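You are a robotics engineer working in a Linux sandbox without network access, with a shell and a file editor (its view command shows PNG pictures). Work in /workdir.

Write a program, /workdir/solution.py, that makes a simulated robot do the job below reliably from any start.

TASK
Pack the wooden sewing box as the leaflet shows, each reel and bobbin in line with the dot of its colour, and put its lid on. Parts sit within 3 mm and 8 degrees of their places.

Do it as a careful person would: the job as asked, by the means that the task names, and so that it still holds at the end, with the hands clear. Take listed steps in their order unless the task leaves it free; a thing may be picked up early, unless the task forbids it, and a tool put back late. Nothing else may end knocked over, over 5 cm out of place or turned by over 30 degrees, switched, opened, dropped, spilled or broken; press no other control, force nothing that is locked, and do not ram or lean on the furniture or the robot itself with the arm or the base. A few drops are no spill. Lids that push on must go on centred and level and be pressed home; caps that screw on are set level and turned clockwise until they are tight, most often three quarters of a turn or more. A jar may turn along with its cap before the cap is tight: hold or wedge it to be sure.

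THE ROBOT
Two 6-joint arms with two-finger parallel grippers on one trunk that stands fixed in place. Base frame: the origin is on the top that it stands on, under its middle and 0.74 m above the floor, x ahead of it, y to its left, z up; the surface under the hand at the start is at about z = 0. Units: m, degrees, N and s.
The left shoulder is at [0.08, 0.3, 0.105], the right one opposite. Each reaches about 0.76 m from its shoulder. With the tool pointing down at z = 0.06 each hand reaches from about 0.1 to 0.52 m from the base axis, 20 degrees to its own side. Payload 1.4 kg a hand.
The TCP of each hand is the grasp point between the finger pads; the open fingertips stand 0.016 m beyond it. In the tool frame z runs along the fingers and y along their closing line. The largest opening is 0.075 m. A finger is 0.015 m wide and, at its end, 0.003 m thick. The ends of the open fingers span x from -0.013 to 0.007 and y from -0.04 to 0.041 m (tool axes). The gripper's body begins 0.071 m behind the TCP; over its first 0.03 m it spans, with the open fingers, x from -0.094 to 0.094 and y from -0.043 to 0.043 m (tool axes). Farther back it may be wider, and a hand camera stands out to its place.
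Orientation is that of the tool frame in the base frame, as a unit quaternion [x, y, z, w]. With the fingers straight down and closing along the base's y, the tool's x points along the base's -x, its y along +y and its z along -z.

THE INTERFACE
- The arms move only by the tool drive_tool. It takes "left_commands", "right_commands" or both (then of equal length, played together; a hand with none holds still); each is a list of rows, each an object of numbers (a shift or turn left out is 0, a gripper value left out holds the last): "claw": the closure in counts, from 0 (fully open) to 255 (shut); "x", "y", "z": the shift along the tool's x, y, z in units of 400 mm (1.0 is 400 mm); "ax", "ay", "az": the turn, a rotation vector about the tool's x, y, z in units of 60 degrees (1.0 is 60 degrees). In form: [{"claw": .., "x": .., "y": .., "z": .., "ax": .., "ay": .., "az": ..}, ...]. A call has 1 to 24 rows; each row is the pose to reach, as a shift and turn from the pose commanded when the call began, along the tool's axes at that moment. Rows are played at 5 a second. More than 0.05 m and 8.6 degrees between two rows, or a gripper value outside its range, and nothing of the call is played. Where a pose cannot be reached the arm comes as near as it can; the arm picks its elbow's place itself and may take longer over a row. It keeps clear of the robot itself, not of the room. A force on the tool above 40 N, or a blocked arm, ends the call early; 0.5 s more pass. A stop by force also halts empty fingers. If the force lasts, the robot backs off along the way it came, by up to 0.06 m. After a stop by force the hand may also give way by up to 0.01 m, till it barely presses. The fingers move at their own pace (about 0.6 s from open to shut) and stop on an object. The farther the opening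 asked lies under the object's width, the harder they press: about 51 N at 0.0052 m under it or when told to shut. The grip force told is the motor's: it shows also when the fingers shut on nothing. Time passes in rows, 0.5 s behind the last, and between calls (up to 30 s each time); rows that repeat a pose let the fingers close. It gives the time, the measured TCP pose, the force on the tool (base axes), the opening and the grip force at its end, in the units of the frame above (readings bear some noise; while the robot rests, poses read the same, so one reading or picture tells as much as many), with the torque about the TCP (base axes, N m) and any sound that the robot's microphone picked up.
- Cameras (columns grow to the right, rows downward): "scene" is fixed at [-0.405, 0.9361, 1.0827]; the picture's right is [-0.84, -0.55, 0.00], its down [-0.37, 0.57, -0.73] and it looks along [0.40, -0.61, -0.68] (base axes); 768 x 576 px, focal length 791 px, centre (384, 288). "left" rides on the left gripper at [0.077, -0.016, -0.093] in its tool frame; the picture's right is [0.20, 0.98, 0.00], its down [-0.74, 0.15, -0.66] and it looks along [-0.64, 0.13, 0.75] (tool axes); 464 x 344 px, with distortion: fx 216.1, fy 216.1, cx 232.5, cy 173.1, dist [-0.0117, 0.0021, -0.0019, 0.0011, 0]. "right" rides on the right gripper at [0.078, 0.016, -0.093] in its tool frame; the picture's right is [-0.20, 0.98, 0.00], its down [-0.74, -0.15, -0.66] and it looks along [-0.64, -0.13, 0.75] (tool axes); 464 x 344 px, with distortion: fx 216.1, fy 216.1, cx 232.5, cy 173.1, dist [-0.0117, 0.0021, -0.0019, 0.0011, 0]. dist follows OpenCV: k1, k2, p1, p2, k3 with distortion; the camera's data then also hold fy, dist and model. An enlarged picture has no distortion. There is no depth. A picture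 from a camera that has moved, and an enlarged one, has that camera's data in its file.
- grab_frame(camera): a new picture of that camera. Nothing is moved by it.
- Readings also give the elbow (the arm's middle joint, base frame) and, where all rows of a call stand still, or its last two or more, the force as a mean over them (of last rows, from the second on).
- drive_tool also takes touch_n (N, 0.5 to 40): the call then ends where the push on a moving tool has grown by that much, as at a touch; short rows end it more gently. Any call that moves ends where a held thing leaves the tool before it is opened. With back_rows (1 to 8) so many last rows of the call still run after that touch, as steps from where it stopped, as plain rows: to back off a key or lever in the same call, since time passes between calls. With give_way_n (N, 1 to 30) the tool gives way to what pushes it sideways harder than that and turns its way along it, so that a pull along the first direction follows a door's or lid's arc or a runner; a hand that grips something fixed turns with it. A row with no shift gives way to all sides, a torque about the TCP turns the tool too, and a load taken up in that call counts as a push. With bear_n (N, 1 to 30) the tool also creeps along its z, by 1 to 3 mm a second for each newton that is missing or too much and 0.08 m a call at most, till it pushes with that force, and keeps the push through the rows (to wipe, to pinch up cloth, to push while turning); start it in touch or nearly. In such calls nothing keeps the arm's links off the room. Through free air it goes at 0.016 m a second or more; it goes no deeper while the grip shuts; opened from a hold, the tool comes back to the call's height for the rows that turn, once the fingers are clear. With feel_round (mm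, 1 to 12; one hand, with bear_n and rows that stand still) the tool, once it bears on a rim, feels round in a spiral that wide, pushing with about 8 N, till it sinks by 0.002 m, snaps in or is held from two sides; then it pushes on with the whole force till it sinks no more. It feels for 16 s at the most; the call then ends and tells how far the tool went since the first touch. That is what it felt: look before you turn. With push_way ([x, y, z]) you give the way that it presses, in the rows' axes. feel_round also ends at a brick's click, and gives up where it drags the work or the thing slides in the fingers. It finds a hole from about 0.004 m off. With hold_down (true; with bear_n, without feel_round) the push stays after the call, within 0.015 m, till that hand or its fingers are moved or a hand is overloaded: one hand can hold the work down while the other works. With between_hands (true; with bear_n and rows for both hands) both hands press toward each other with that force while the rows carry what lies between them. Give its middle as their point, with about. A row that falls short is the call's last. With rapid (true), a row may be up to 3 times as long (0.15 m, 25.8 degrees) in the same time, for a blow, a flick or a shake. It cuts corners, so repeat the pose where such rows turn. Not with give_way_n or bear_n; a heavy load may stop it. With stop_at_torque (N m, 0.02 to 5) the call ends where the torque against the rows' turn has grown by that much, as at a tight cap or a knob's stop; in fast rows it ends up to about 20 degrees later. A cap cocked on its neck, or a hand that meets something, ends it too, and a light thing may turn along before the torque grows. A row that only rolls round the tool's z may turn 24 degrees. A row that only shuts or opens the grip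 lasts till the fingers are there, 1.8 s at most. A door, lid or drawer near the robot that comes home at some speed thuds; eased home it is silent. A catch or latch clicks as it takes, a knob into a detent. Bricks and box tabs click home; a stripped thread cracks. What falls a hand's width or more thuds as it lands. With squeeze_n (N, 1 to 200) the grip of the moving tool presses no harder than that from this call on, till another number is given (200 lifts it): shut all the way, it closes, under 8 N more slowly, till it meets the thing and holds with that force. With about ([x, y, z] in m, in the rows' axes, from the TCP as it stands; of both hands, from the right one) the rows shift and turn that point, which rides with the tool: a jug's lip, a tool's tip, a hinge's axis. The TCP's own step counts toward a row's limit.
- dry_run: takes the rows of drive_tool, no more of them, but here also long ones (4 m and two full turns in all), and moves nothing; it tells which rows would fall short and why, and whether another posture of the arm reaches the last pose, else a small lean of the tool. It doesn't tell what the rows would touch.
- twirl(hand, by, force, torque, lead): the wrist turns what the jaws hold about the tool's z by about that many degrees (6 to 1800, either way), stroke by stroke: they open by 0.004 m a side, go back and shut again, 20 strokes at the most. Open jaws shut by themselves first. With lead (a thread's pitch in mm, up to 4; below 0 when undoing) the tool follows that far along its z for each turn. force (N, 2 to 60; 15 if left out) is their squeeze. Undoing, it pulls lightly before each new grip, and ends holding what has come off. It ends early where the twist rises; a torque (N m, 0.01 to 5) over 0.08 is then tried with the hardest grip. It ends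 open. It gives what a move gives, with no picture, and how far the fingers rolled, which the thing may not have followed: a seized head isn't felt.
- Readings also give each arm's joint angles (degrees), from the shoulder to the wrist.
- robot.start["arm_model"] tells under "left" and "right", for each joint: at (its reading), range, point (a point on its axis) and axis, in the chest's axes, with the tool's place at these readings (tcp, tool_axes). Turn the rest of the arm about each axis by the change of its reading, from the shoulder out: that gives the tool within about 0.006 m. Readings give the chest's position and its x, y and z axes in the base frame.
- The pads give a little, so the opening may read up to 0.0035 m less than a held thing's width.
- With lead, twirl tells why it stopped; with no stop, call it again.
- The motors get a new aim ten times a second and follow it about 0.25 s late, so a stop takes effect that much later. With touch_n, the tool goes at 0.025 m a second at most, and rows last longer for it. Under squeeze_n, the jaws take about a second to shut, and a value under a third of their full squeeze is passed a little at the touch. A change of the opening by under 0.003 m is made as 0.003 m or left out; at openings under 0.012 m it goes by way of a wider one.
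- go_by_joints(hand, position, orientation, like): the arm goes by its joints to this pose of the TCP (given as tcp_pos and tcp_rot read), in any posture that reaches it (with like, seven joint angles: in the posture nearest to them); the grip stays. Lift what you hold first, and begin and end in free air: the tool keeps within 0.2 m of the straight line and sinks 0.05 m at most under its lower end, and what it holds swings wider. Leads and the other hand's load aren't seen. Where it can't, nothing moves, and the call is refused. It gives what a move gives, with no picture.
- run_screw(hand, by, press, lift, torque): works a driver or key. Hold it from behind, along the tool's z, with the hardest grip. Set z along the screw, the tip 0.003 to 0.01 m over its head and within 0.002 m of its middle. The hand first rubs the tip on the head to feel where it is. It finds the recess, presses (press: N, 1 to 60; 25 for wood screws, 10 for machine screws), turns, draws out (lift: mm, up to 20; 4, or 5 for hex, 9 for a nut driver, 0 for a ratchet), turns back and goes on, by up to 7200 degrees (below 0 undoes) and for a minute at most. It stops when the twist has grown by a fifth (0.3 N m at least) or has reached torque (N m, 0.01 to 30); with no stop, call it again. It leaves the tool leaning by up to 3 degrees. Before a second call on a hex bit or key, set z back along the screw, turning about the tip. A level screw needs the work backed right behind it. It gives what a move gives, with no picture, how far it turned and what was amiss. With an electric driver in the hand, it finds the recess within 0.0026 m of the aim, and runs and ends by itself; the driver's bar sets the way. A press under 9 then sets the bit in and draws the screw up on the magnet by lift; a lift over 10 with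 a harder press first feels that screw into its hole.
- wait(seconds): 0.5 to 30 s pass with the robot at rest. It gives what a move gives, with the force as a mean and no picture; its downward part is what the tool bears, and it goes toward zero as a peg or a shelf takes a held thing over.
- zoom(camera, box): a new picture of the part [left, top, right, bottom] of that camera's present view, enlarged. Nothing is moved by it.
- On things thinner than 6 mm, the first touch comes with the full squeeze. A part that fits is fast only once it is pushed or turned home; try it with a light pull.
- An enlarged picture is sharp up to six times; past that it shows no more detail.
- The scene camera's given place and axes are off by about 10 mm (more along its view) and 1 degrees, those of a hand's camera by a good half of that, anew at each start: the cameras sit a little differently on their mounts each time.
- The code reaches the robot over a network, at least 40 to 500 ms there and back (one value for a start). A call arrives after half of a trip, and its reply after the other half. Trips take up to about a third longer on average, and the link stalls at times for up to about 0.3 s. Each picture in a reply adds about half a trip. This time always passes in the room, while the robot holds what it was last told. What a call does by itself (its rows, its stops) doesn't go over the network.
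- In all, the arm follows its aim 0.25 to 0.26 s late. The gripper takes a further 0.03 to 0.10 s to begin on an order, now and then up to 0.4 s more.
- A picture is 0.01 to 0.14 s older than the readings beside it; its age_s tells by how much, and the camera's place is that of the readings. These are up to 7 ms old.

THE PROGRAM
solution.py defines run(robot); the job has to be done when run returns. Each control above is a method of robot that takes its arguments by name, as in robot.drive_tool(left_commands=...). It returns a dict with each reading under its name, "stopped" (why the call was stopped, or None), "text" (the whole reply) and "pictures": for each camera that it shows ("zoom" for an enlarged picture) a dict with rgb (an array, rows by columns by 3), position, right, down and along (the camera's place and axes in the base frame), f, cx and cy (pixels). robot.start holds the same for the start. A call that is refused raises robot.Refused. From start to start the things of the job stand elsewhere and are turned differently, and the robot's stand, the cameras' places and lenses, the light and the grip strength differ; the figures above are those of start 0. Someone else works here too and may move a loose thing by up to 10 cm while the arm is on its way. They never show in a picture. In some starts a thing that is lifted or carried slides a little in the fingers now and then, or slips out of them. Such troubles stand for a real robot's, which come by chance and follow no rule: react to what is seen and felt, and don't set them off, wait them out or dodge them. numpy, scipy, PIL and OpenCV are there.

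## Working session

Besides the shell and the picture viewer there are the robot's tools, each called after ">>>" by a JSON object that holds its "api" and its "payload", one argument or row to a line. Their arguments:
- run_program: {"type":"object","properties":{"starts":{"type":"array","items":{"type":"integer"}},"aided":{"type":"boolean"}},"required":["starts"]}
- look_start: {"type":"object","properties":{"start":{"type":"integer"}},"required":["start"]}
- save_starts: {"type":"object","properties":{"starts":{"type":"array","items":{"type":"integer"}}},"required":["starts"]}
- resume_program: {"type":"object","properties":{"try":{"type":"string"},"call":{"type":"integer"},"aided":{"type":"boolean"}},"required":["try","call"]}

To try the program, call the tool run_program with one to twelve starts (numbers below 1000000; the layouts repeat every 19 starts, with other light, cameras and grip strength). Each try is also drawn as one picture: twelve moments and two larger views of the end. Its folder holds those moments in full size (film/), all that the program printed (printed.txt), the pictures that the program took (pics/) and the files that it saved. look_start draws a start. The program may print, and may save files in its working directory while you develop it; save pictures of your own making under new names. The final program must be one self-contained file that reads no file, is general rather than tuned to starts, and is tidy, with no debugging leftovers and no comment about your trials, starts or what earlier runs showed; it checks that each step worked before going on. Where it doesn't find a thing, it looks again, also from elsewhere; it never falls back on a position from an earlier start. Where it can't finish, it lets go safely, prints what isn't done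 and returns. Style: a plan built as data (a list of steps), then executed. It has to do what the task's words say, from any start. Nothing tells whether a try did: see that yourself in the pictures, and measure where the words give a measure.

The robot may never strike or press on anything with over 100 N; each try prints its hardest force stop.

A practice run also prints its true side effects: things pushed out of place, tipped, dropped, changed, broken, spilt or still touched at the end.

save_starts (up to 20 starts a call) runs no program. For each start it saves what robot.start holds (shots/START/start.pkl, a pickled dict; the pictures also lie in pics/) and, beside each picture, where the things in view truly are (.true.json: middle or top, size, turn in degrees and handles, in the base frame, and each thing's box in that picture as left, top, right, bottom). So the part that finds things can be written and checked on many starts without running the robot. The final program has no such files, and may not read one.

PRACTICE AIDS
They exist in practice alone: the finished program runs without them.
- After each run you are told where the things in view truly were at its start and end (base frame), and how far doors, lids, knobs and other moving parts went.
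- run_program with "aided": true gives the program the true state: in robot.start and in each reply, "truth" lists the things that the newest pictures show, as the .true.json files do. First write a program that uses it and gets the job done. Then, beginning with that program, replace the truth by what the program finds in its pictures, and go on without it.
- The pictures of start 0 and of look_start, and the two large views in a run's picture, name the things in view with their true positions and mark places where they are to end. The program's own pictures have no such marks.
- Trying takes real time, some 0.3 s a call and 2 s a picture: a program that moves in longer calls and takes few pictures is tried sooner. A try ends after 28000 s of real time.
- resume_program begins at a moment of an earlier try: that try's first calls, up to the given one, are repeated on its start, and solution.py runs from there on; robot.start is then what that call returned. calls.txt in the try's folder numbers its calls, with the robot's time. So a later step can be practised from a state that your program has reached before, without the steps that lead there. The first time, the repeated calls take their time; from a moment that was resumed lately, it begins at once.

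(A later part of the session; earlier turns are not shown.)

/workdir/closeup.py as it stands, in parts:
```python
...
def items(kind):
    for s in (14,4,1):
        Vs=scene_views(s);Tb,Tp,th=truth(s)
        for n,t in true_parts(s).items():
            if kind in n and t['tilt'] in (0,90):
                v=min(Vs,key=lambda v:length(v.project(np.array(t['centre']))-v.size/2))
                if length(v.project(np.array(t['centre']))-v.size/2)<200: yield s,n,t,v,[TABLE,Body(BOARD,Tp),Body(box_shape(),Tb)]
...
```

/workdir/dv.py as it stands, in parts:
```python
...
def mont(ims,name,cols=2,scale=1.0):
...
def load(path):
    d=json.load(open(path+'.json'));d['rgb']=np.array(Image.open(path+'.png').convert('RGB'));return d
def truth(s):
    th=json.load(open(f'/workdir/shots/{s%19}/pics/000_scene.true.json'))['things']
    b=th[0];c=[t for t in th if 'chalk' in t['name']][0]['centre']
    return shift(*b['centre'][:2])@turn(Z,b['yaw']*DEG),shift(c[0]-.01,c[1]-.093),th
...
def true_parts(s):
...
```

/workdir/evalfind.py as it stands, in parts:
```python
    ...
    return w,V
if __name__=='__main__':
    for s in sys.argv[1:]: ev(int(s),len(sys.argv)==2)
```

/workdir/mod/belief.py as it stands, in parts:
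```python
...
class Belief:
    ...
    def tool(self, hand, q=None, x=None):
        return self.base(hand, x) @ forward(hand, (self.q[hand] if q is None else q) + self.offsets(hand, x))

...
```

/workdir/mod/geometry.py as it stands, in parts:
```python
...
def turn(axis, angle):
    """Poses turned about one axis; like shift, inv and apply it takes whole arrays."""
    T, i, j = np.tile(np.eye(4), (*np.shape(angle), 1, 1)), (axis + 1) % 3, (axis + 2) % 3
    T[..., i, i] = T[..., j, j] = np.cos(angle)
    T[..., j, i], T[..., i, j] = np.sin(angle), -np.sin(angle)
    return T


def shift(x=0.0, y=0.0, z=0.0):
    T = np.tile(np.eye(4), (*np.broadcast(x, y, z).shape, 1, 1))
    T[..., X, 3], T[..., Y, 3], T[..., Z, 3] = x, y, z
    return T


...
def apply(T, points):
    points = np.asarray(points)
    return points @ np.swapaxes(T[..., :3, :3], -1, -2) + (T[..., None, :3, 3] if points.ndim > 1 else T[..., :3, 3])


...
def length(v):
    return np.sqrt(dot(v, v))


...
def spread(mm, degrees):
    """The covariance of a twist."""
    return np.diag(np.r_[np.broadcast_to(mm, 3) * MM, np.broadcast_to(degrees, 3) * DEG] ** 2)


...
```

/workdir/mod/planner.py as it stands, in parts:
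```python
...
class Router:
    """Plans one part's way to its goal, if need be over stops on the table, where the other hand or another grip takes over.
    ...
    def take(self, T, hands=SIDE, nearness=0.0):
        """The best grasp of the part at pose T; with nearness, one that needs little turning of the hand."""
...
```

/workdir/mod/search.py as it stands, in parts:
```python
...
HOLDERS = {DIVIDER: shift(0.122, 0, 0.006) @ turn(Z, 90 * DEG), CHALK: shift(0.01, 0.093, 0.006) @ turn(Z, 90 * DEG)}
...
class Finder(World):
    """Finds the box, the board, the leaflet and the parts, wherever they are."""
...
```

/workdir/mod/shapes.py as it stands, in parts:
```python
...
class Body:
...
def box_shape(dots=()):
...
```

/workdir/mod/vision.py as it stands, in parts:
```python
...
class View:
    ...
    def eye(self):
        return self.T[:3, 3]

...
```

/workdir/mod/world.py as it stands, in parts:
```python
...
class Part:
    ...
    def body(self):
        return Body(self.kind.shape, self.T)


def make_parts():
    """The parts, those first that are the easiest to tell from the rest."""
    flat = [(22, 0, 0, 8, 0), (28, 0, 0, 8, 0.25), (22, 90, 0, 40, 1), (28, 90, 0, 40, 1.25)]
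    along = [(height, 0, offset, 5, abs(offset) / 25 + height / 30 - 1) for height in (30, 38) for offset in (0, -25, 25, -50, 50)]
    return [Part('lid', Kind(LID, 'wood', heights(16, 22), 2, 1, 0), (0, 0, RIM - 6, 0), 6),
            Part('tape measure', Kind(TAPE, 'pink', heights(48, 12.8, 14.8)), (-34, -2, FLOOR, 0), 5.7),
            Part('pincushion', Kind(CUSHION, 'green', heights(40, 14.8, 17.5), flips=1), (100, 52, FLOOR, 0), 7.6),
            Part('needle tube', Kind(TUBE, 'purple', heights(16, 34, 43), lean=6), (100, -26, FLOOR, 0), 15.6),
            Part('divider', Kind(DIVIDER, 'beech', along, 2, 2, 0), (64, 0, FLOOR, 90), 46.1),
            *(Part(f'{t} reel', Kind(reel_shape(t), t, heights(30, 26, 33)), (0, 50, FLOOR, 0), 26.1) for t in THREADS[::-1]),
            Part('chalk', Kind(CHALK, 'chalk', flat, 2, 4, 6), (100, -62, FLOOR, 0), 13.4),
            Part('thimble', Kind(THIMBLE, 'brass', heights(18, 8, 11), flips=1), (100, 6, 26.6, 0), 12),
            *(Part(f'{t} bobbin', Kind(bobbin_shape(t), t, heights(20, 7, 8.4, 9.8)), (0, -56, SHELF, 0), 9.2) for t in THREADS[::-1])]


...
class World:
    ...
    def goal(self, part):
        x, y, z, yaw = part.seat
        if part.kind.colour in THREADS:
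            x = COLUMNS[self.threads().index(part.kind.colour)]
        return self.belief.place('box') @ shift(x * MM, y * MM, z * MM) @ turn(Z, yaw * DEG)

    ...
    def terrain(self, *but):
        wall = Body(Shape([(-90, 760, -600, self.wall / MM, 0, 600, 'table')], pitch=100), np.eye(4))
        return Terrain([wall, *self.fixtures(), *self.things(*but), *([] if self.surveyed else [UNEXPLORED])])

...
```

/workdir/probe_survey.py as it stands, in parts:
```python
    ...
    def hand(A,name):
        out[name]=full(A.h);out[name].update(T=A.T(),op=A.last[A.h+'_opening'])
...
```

>>> {"api": "run_program", "payload": {
  "starts": [0,5]
}}

```text
start 0: the program ran to its end; ended at 68 s after 73 calls; force stops 0; side effects: none; picture: runs/010_start0/film.png
truly, at the start (base frame, m): wooden sewing box middle [0.365, 0.13, 0.034], turned -90.0 degrees; cotton reel middle [0.512, -0.3, 0.022], turned -55.0 degrees; plastic bobbin middle [0.106, -0.069, 0.006], turned 118.0 degrees; cotton reel middle [0.375, -0.258, 0.028], turned -90.0 degrees; plastic bobbin middle [0.381, -0.162, 0.012], turned 155.0 degrees; cotton reel middle [0.415, -0.055, 0.028], turned 77.0 degrees; plastic bobbin middle [0.266, -0.224, 0.012], turned -117.0 degrees; cotton reel middle [0.414, -0.109, 0.028], turned 5.0 degrees; cotton reel middle [0.435, -0.258, 0.028], turned -90.0 degrees; plastic bobbin middle [0.315, -0.258, 0.012], turned -90.0 degrees; pink tape measure middle [0.275, -0.077, 0.015], turned 57.0 degrees; green pincushion middle [0.315, -0.196, 0.026], turned -90.0 degrees; purple needle tube middle [0.393, -0.208, 0.032], turned 159.0 degrees; blue marking chalk middle [0.375, -0.072, 0.026], turned -90.0 degrees; wooden divider middle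 [0.487, -0.165, 0.031], turned 0.0 degrees; sewing box lid middle [0.333, 0.403, 0.024], turned 179.0 degrees
truly, at the end (base frame, m): wooden sewing box middle [0.365, 0.13, 0.034], turned -90.0 degrees; cotton reel middle [0.512, -0.3, 0.022], turned -55.0 degrees; plastic bobbin middle [0.106, -0.069, 0.006], turned 118.0 degrees; cotton reel middle [0.375, -0.258, 0.028], turned -90.0 degrees; plastic bobbin middle [0.381, -0.162, 0.012], turned 155.0 degrees; plastic bobbin middle [0.266, -0.224, 0.012], turned -117.0 degrees; cotton reel middle [0.414, -0.109, 0.028], turned 5.0 degrees; cotton reel middle [0.435, -0.258, 0.028], turned -90.0 degrees; plastic bobbin middle [0.315, -0.258, 0.012], turned -90.0 degrees; pink tape measure middle [0.275, -0.077, 0.015], turned 57.0 degrees; green pincushion middle [0.315, -0.196, 0.026], turned -90.0 degrees; purple needle tube middle [0.393, -0.208, 0.032], turned 159.0 degrees; wooden divider middle [0.487, -0.165, 0.031], turned 0.0 degrees; sewing box lid middle [0.333, 0.403, 0.024], turned 179.0 degrees; parts board middle [0.365, -0.165, 0.01], turned -90.0 degrees; leaflet middle [0.627, 0.16, 0.133], turned -89.0 degrees

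start 5: the program ran to its end; ended at 74 s after 73 calls; force stops 0; side effects: none; picture: runs/010_start5/film.png
truly, at the start (base frame, m): wooden sewing box middle [0.32, 0.138, 0.034], turned -90.0 degrees; cotton reel middle [0.436, -0.179, 0.028], turned -93.0 degrees; plastic bobbin middle [0.211, -0.222, 0.006], turned -73.0 degrees; cotton reel middle [0.375, -0.258, 0.028], turned -90.0 degrees; plastic bobbin middle [0.339, -0.123, 0.012], turned -90.0 degrees; cotton reel middle [0.44, -0.007, 0.015], turned -3.0 degrees; plastic bobbin middle [0.096, -0.171, 0.006], turned -87.0 degrees; cotton reel middle [0.373, -0.206, 0.028], turned -90.0 degrees; plastic bobbin middle [0.3, -0.098, 0.012], turned 85.0 degrees; cotton reel middle [0.435, -0.258, 0.028], turned -90.0 degrees; plastic bobbin middle [0.319, -0.293, 0.009], turned -74.0 degrees; pink tape measure middle [0.09, -0.044, 0.009], turned 8.0 degrees; green pincushion middle [0.315, -0.196, 0.026], turned -90.0 degrees; brass thimble middle [0.348, -0.074, 0.017], turned 174.0 degrees; purple needle tube middle [0.435, -0.219, 0.032], turned -31.0 degrees; blue marking chalk middle [0.375, -0.072, 0.026], turned -90.0 degrees
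truly, at the end (base frame, m): wooden sewing box middle [0.32, 0.138, 0.034], turned -90.0 degrees; cotton reel middle [0.436, -0.179, 0.028], turned -93.0 degrees; plastic bobbin middle [0.211, -0.222, 0.006], turned -73.0 degrees; cotton reel middle [0.375, -0.258, 0.028], turned -90.0 degrees; plastic bobbin middle [0.339, -0.123, 0.012], turned -90.0 degrees; cotton reel middle [0.44, -0.007, 0.015], turned -3.0 degrees; plastic bobbin middle [0.096, -0.171, 0.006], turned -87.0 degrees; cotton reel middle [0.373, -0.206, 0.028], turned -90.0 degrees; plastic bobbin middle [0.3, -0.098, 0.012], turned 85.0 degrees; cotton reel middle [0.435, -0.258, 0.028], turned -90.0 degrees; plastic bobbin middle [0.319, -0.293, 0.009], turned -74.0 degrees; pink tape measure middle [0.09, -0.044, 0.009], turned 8.0 degrees; green pincushion middle [0.315, -0.196, 0.026], turned -90.0 degrees; brass thimble middle [0.348, -0.074, 0.017], turned 174.0 degrees; purple needle tube middle [0.435, -0.219, 0.032], turned -31.0 degrees; blue marking chalk middle [0.375, -0.072, 0.026], turned -90.0 degrees
```

```bash
cd /workdir; python - <<'E'
import pickle,numpy as np
np.set_printoptions(precision=2,suppress=True,linewidth=200,sign=' ',floatmode='fixed')
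for s,rng in ((0,(0,24)),(5,(48,72))):
  L=pickle.load(open(f'runs/010_start{s}/log.pkl','rb'))
  print(s,' wanted (aim-q0) | moved | residual aim-q | force')
  for q0,p,q,f in L[slice(*rng)]:
    print(np.degrees(p[-1]-q0),np.degrees(q-q0),np.degrees(p[-1]-q),f.round(0))
E
```

```text
0  wanted (aim-q0) | moved | residual aim-q | force
[-19.07  -2.21  19.44  -8.15   3.77 -18.72] [-18.78  -1.83  19.20  -8.15   3.42 -18.35] [-0.29 -0.38  0.24  0.00  0.35 -0.37] [ 3.00 -1.00  1.00]
[-0.29 -0.49  3.77 -3.42  0.35 -0.37] [-0.05 -0.18  3.67 -3.38 -0.03 -0.06] [-0.24 -0.31  0.10 -0.03  0.38 -0.32] [ 1.00 -0.00  2.00]
[-0.24 -0.31  0.10 -0.03  0.38 -0.32] [ 0.00  0.00  0.00  0.00  0.00  0.00] [-0.24 -0.31  0.10 -0.03  0.38 -0.32] [-0.00  0.00  1.00]
[-0.24 -0.20 -3.43  3.38  0.38 -0.32] [-0.04 -0.08 -3.17  2.99 -0.03 -0.04] [-0.20 -0.13 -0.26  0.39  0.41 -0.28] [ 1.00 -0.00  0.00]
[-0.20 -0.24  3.27 -3.03  0.41 -0.28] [-0.04 -0.07  3.24 -2.91  0.04 -0.05] [-0.15 -0.16  0.03 -0.12  0.37 -0.23] [ 1.00  0.00  0.00]
[-0.15 -0.16  0.03 -0.12  0.37 -0.23] [ 0.00  0.00 -0.02  0.02  0.00  0.00] [-0.15 -0.16  0.05 -0.14  0.37 -0.23] [ 0.00 -0.00 -1.00]
[-0.15 -0.05 -3.48  3.28  0.37 -0.23] [-0.01  0.18 -3.21  3.04  0.00 -0.01] [-0.14 -0.23 -0.26  0.24  0.37 -0.22] [-2.00  1.00 -1.00]
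[-0.14 -0.34  3.27 -3.18  0.37 -0.22] [-0.13 -0.14  3.19 -3.15  0.06 -0.12] [-0.01 -0.21  0.08 -0.02  0.31 -0.10] [ 3.00 -1.00  2.00]
[-0.01 -0.21  0.08 -0.02  0.31 -0.10] [ 0.10 -0.02 -0.00  0.02 -0.02  0.09] [-0.11 -0.19  0.08 -0.04  0.32 -0.19] [ 1.00 -0.00  1.00]
[-0.11 -0.08 -3.45  3.38  0.32 -0.19] [ 0.06  0.00 -3.07  3.03 -0.11 -0.06] [-0.17 -0.08 -0.38  0.35  0.43 -0.13] [ 1.00 -1.00 -1.00]
[-0.12  0.04 -0.33  0.15  0.57 -0.06] [ 0.01  0.06 -0.28 -0.00  0.07  0.03] [-0.13 -0.02 -0.05  0.16  0.49 -0.09] [ 0.00 -0.00 -0.00]
[-0.35  0.21  0.10  0.28  0.51  0.13] [-0.31  0.12  0.07  0.33  0.46 -0.05] [-0.04  0.08  0.03 -0.06  0.05  0.18] [ 0.00  1.00  1.00]
[-0.15  0.06 -0.04  0.03  0.05  0.14] [-0.00 -0.10  0.04  0.02 -0.11 -0.01] [-0.15  0.16 -0.08  0.01  0.16  0.15] [-1.00  1.00 -1.00]
[-0.46  0.06 -0.08 -0.10  0.68  0.55] [-0.16  0.06 -0.03 -0.08  0.22  0.55] [-0.30 -0.01 -0.05 -0.02  0.45  0.01] [ 1.00  1.00  0.00]
[-0.70 -0.29 -0.08 -0.08  0.49  0.04] [-0.39  0.05 -0.17  0.13  0.03 -0.04] [-0.32 -0.34  0.09 -0.21  0.45  0.08] [ 0.00  1.00 -1.00]
[ 0.53 -0.79 -0.06  0.61  0.71  0.34] [ 0.40 -0.29 -0.17  0.72  0.44  0.43] [ 0.13 -0.50  0.11 -0.12  0.27 -0.09] [ 3.00 -2.00  0.00]
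[ 0.05 -0.75  0.13 -0.10  0.09 -0.19] [ 0.06 -0.30 -0.08 -0.02 -0.10 -0.17] [-0.01 -0.45  0.21 -0.08  0.18 -0.02] [ 0.00  1.00  0.00]
[-0.04 -0.83  0.17 -0.04  0.20 -0.22] [ 0.04 -0.53  0.10 -0.08 -0.07 -0.06] [-0.08 -0.30  0.07  0.04  0.26 -0.16] [ 2.00 -2.00  1.00]
[ 0.01 -0.16  0.11 -0.08  0.37 -0.24] [ 0.04  0.09 -0.05  0.06 -0.04  0.03] [-0.03 -0.25  0.16 -0.15  0.42 -0.27] [ 1.00 -0.00  1.00]
[ 0.32 -0.68  0.53 -0.16 -0.08 -0.39] [ 0.25 -0.26  0.18  0.07 -0.02  0.02] [ 0.08 -0.43  0.35 -0.23 -0.06 -0.41] [ 1.00 -0.00  0.00]
[ 0.08 -0.39  0.20 -0.39 -0.03 -0.48] [-0.03 -0.05  0.03 -0.22 -0.00 -0.37] [ 0.12 -0.34  0.18 -0.17 -0.03 -0.11] [ 1.00 -1.00  1.00]
[ 0.21 -0.03 -0.48 -0.07  0.46 -0.23] [ 0.11  0.05 -0.71  0.15  0.31 -0.19] [ 0.10 -0.08  0.23 -0.22  0.15 -0.04] [-1.00 -0.00 -0.00]
[-0.02  0.03  0.27 -0.09  0.10 -0.26] [-0.10  0.02 -0.04  0.03  0.02 -0.10] [ 0.08  0.01  0.31 -0.12  0.08 -0.17] [ 0.00  0.00  1.00]
[ 0.03 -0.17  0.62 -0.04 -0.57 -0.64] [ 0.13 -0.03  0.49 -0.01 -0.49 -0.50] [-0.10 -0.14  0.13 -0.03 -0.08 -0.14] [-2.00  1.00 -1.00]
5  wanted (aim-q0) | moved | residual aim-q | force
[-27.04   4.65  -1.86 -43.35  14.73 -21.59] [-26.99   4.49  -1.84 -42.90  14.58 -21.64] [-0.04  0.16 -0.02 -0.45  0.15  0.05] [-2.00  2.00 -0.00]
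[-0.04  0.30  3.23 -3.85  0.15  0.05] [-0.08  0.20  2.91 -3.47  0.08 -0.00] [ 0.04  0.11  0.32 -0.37  0.07  0.05] [-1.00  0.00  1.00]
[ 0.04  0.11  0.32 -0.37  0.07  0.05] [ 0.03 -0.02  0.00  0.01 -0.02  0.03] [ 0.01  0.13  0.32 -0.39  0.09  0.02] [-0.00  0.00 -1.00]
[ 0.01 -0.01 -2.93  3.01  0.09  0.02] [ 0.05  0.13 -2.69  2.76 -0.08 -0.12] [-0.05 -0.15 -0.25  0.25  0.17  0.14] [-1.00  0.00 -0.00]
[-0.05 -0.00  3.01 -3.15  0.17  0.14] [-0.02 -0.05  2.73 -2.78  0.05  0.01] [-0.03  0.04  0.28 -0.37  0.12  0.13] [ 1.00  1.00  1.00]
[-0.03  0.04  0.28 -0.37  0.12  0.13] [ 0.00 -0.00 -0.02  0.02  0.00  0.00] [-0.03  0.05  0.30 -0.39  0.12  0.13] [ 1.00  0.00  0.00]
[-0.03 -0.10 -2.96  3.01  0.12  0.13] [ 0.03 -0.01 -2.60  2.71 -0.06  0.00] [-0.06 -0.09 -0.36  0.30  0.18  0.13] [-1.00  1.00 -0.00]
[-0.06  0.06  2.90 -3.10  0.18  0.13] [ 0.04 -0.09  2.66 -2.79  0.06  0.09] [-0.10  0.15  0.23 -0.31  0.11  0.04] [ 1.00 -0.00  0.00]
[-0.10  0.15  0.23 -0.31  0.11  0.04] [-0.07 -0.00  0.00  0.00  0.01  0.05] [-0.02  0.15  0.23 -0.31  0.11 -0.00] [ 0.00  1.00  0.00]
[-0.02  0.00 -3.02  3.09  0.11 -0.00] [-0.02  0.10 -2.84  2.86  0.00 -0.16] [ 0.00 -0.10 -0.18  0.23  0.10  0.16] [ 0.00  1.00 -1.00]
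[-0.09 -0.12 -0.19  0.24  0.10  0.18] [ 0.03  0.00 -0.00 -0.02 -0.05  0.13] [-0.11 -0.12 -0.19  0.26  0.14  0.05] [-1.00  0.00 -1.00]
[-0.78  0.21 -0.42 -0.21  0.40  0.58] [-0.64  0.10 -0.52 -0.04  0.16  0.43] [-0.14  0.11  0.10 -0.17  0.23  0.14] [-1.00  1.00 -1.00]
[-0.07  0.13 -0.04  0.26  0.37 -0.03] [ 0.04 -0.08  0.10 -0.15  0.07 -0.05] [-0.10  0.21 -0.14  0.42  0.30  0.02] [ 0.00  0.00  1.00]
[-0.41  0.25 -0.76  0.48  0.12  0.51] [-0.17  0.11 -0.59  0.47 -0.04  0.30] [-0.24  0.14 -0.17  0.01  0.15  0.21] [-1.00  0.00  0.00]
[-0.10 -0.27 -0.16 -0.23  0.32  0.23] [ 0.01  0.09 -0.39  0.10  0.19  0.10] [-0.11 -0.35  0.23 -0.33  0.13  0.14] [-2.00  2.00 -2.00]
[ 0.11 -0.78  0.96  0.48 -0.30  0.28] [ 0.19 -0.63  1.00  0.16 -0.37  0.13] [-0.08 -0.15 -0.04  0.32  0.07  0.16] [-3.00  0.00 -3.00]
[-0.18 -0.16 -0.23  0.60 -0.07  0.11] [-0.12 -0.02 -0.05  0.08  0.03  0.01] [-0.06 -0.14 -0.18  0.52 -0.11  0.11] [-0.00  0.00  0.00]
[ 0.14 -0.40 -0.28  0.29 -0.16 -0.36] [ 0.02 -0.08 -0.12  0.22  0.06 -0.21] [ 0.12 -0.32 -0.16  0.07 -0.22 -0.15] [ 1.00 -1.00  0.00]
[ 0.05 -0.35 -0.21  0.08 -0.26 -0.04] [-0.05  0.00 -0.14  0.11 -0.04 -0.18] [ 0.10 -0.35 -0.07 -0.04 -0.22  0.14] [-0.00 -0.00  0.00]
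[-0.03 -0.41 -0.33 -0.25 -0.72  0.35] [ 0.01 -0.17 -0.18 -0.25 -0.47  0.31] [-0.03 -0.24 -0.15  0.00 -0.25  0.04] [ 2.00 -1.00 -0.00]
[-0.20 -0.35 -0.10  0.06 -0.31 -0.27] [-0.19  0.01  0.01  0.01  0.07 -0.05] [-0.01 -0.36 -0.11  0.05 -0.38 -0.21] [ 0.00 -1.00 -0.00]
[ 0.15 -0.26 -0.67  0.36 -0.66 -0.67] [ 0.13 -0.11 -0.22 -0.02 -0.53 -0.35] [ 0.03 -0.15 -0.45  0.38 -0.13 -0.32] [ 0.00 -0.00 -1.00]
[ 0.04 -0.18 -0.42  0.14  0.14 -0.41] [-0.06  0.00 -0.15  0.09  0.18 -0.36] [ 0.11 -0.18 -0.27  0.05 -0.03 -0.04] [ 1.00  0.00  0.00]
[-0.51  0.07 -0.41  0.18 -0.17 -0.07] [-0.43  0.06 -0.21  0.18 -0.17 -0.25] [-0.08  0.01 -0.21 -0.01  0.00  0.18] [ 3.00 -0.00  1.00]
```

```bash
cd /workdir
cat > evalplan.py <<'E'
from dv import *
from search import *
def world(s):
    class R: start=globals()['start'](s)
    w=Finder(R());Tb,Tp,th=truth(s);TP=true_parts(s)
    w.landmarks=dict(box=box_shape(THREADS),board=BOARD);w.belief.put('box',Tb,spread(0,0));w.belief.put('board',Tp,spread(0,0))
    w.dots=1-np.eye(5);w.surveyed=True;w.wall=min(-.39,Tp[1,3]-.3)
    w.leaflet=Body(LEAFLET,Tp@shift(.165,.3,.002)@turn(Y,-58*DEG))
    for n,p in w.parts.items():
        t=TP.get(n)
        if t: p.T=shift(*t['centre'])@turn(Z,t['yaw']*DEG)@turn(Y,t['tilt']*DEG)@shift(*-p.kind.shape.centre)
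    w.parts['divider'].T=Tp@HOLDERS[DIVIDER]
    if w.parts['lid'].T is None: w.parts['lid'].T=shift(Tb[0,3],.5,.006)@turn(Z,s*.7)
    for h in SIDE: w.belief.q[h]=PARKED[h]
    return w
GROUPS=[[f'{t} reel' for t in THREADS],[f'{t} bobbin' for t in THREADS],['tape measure'],['pincushion'],['thimble'],['chalk'],['needle tube'],['divider'],['lid']]
def tilt(m): return round(np.degrees(np.arccos(-m.tool[2,2])))
def ev(s):
    w=world(s);t0=time.time();txt=f'{s}:'
    for g in GROUPS:
        left=[w.parts[n] for n in g if w.parts[n].T is not None]
        while left:
            plans=[]
            for p in left:
                r=Router(w.belief,w.terrain(p),p.kind,w.goal(p),p.T);plans.append((r.take(p.T),r,p))
                if plans[-1][0].cost<3: break
            m,r,p=min(plans,key=lambda x:x[0].cost);left.remove(p)
            txt+=f' {p.name[:3]}{p.name.split()[-1][0]}'
            if not np.isfinite(m.cost): txt+=f'[INF put={min(o.min() for o in r.onward.values()):.0f}]'
            else:
                txt+=f'{m.cost:.0f}'
                for k in range(4):
                    m2=r.put(m.hand,inv(m.tool)@p.T,m.width)
                    if not np.isfinite(m2.cost): txt+='NOPUT';break
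                    if m.cost>9 or min(m.room,m2.room)<.001: txt+=f'({m.hand[0]}{tilt(m)}/{m.room*1e3:.1f}>{tilt(m2)}/{m2.room*1e3:.1f})'
                    else: txt+=m.hand[0]
                    if m2.final: break
                    p.T=min((st[0] for st in r.stops),key=lambda T:length(apply(T,p.kind.shape.centre)-apply(m2.T,p.kind.shape.centre)));m=r.take(p.T)
            p.packed=True
    print(txt,round(time.time()-t0),'s',flush=True)
if __name__=='__main__':
    for s in sys.argv[1:]: ev(int(s))
E
export OMP_NUM_THREADS=1; python evalplan.py 0 & python evalplan.py 1; wait
```

```text
1: whir1l blar1l redr3r blur1l yelr1r whib1l blab0l redb0l blub0l yelb1l tapm0l pinp3l thit1l chac1l neet10(r0/19.8>0/18.5)l divd1r lidl0l 11 s
0: blar2r redr1l blur1l yelr1r whir5rl whib0l blab2l redb1r yelb1r tapm0l pinp2l chac1r neet0r divd1r lidl0l 14 s
```

```bash
cd /workdir; export OMP_NUM_THREADS=1; python evalplan.py 2 3 4 5 6 7 8 9 10 > /tmp/a.txt & python evalplan.py 11 12 13 14 15 16 17 18 > /tmp/b.txt; wait; cat /tmp/a.txt /tmp/b.txt
```

```text
2: whir1l blar1l redr0l blur1l yelr1l blab0l redb0l blub0l yelb1l whib4r tapm0l pinp5(l24/46.5>24/0.1) thit5rl chac1l neet1l divd5rl lidl0l 16 s
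3: blar1l redr0l blur1l yelr1l whir5rl blab0l redb0l blub0l yelb0l whib4l tapm0l pinp3l thit2l chac1l neet1l divd3r lidl1l 18 s
4: whir1l blar1l redr0l blur1l yelr2l whib1l blab0l redb0l blub0l yelb0l tapm0l pinp[INF put=inf] thit15(r12/9.3>12/60.3)ll chac1l neet1l divd2r lidl0l 13 s
5: whir2l blar1r blur1r yelr1r redr15(r16/8.4>6/29.3)rl blab1l redb1l blub0l yelb1r whib3r tapm0l pinp3l thit2l chac1r neet0r divd1r lidl0l 21 s
6: blar1l redr1l blur4rl whir5rl yelr6rl blab2r redb2r blub0l yelb1r whib5rl tapm0l pinp6rl thit1l chac1r neet0r divd1r lidl0l 32 s
7: whir1r blar1r redr1r blur1r yelr1r whib1l blab1r redb1l yelb1r tapm0l pinp5(r30/61.5>30/0.9) thit1l chac4(l24/23.9>24/0.7) neet0r divd0r lidl0l 9 s
8: whir1l blar1l redr0l blur1l yelr6rl whib0l redb0l blub0l yelb1l blab4l tapm0l pinp2l thit15(l12/9.3>12/47.0)rl chac1l neet0l divd2l lidl0l 14 s
9: blar1l redr0l blur1l yelr4rl whir5rl whib1l redb0l blub2l yelb1l blab[INF put=0] tapm0l pinp2l thit[INF put=1] chac1l neet0l divd2r lidl0l 33 s
10: whir1l blar2l redr0l blur0l yelr2r whib1l redb0l blub0l blab5rl yelb5rl tapm0l pinp6(l24/21.3>24/0.1) thit7(r24/0.3>24/1.8) chac2l neet0l divd1r lidl0l 20 s
11: whir1l blar1l redr0l blur1l yelr4rl whib0l redb0l blub0l yelb1l blab[INF put=0] tapm0l pinp2l thit3r chac1l neet0l divd2l lidl0l 24 s
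12: whir1r blar1r redr1r blur0r yelr0r whib1l blab1l redb1r blub1l yelb1r tapm0l pinp3l thit1r chac1l neet0r divd0r lidl0l 9 s
13: whir2l blar1r redr0l blur1r yelr6rl whib0l blab2r redb0l blub0l tapm0l pinp2l thit2r chac1r neet0r divd1r lidl0l 10 s
14: whir2l blar0l blur0l yelr1l redr8ll whib1l blab1r redb0l blub0l yelb1l tapm0l pinp2l thit4l chac1l neet2r divd2l lidl0l 13 s
15: whir1l blar1l redr1l yelr1l blur5rl whib1l blab0l redb0l blub0l yelb1l tapm0l pinp3l thit2l chac1l neet0l divd2l lidl0l 12 s
16: redr1l blur2l whir3l blar5rl yelr6rl whib0l blab1l redb1l blub0l yelb1r tapm0l pinp3l thit1r chac1r neet0r divd1r lidl0l 19 s
17: whir2l blar1r redr2r blur1r yelr1r whib0l blab1l redb1l blub0l yelb0l tapm0l pinp2l thit15(r6/3.3>6/24.4)(r0/14.5>0/16.5)(r0/14.5>0/16.5)(r0/14.5>0/16.5) chac1r neet0r divd1r lidl0l 12 s
18: blar1l redr1l blur2l yelr2r whir5rl blab1l redb1l blub0l yelb1r whib5rl tapm0l pinp2l thit2r chac1r neet0r divd1r lidl0l 25 s
```

```bash
cd /workdir; export OMP_NUM_THREADS=1; python - <<'E'
from evalplan import *
ims=[]
for s,names in ((9,('black bobbin','thimble')),(11,('black bobbin',)),(4,('pincushion',)),(17,('thimble',))):
    w=world(s);t=w.terrain()
    im=cv2.applyColorMap(np.clip(t.height*3000,0,255).astype(np.uint8),cv2.COLORMAP_TURBO)[...,::-1].copy()
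    for n in names:
        c=w.parts[n].body.centre;print(s,n,c);u=((c[:2]-t.CORNER)/t.CELL).astype(int);cv2.circle(im,(int(u[1]),int(u[0])),16,(255,255,255),1)
    ims.append(im[40:520,60:640][::-1,::-1])
mont(ims,'a')
E
```

```text
9 black bobbin [ 0.52  -0.069  0.006]
9 thimble [ 0.517 -0.018  0.011]
11 black bobbin [ 0.518 -0.079  0.006]
4 pincushion [ 0.315 -0.096  0.026]
17 thimble [ 0.433 -0.303  0.008]
```

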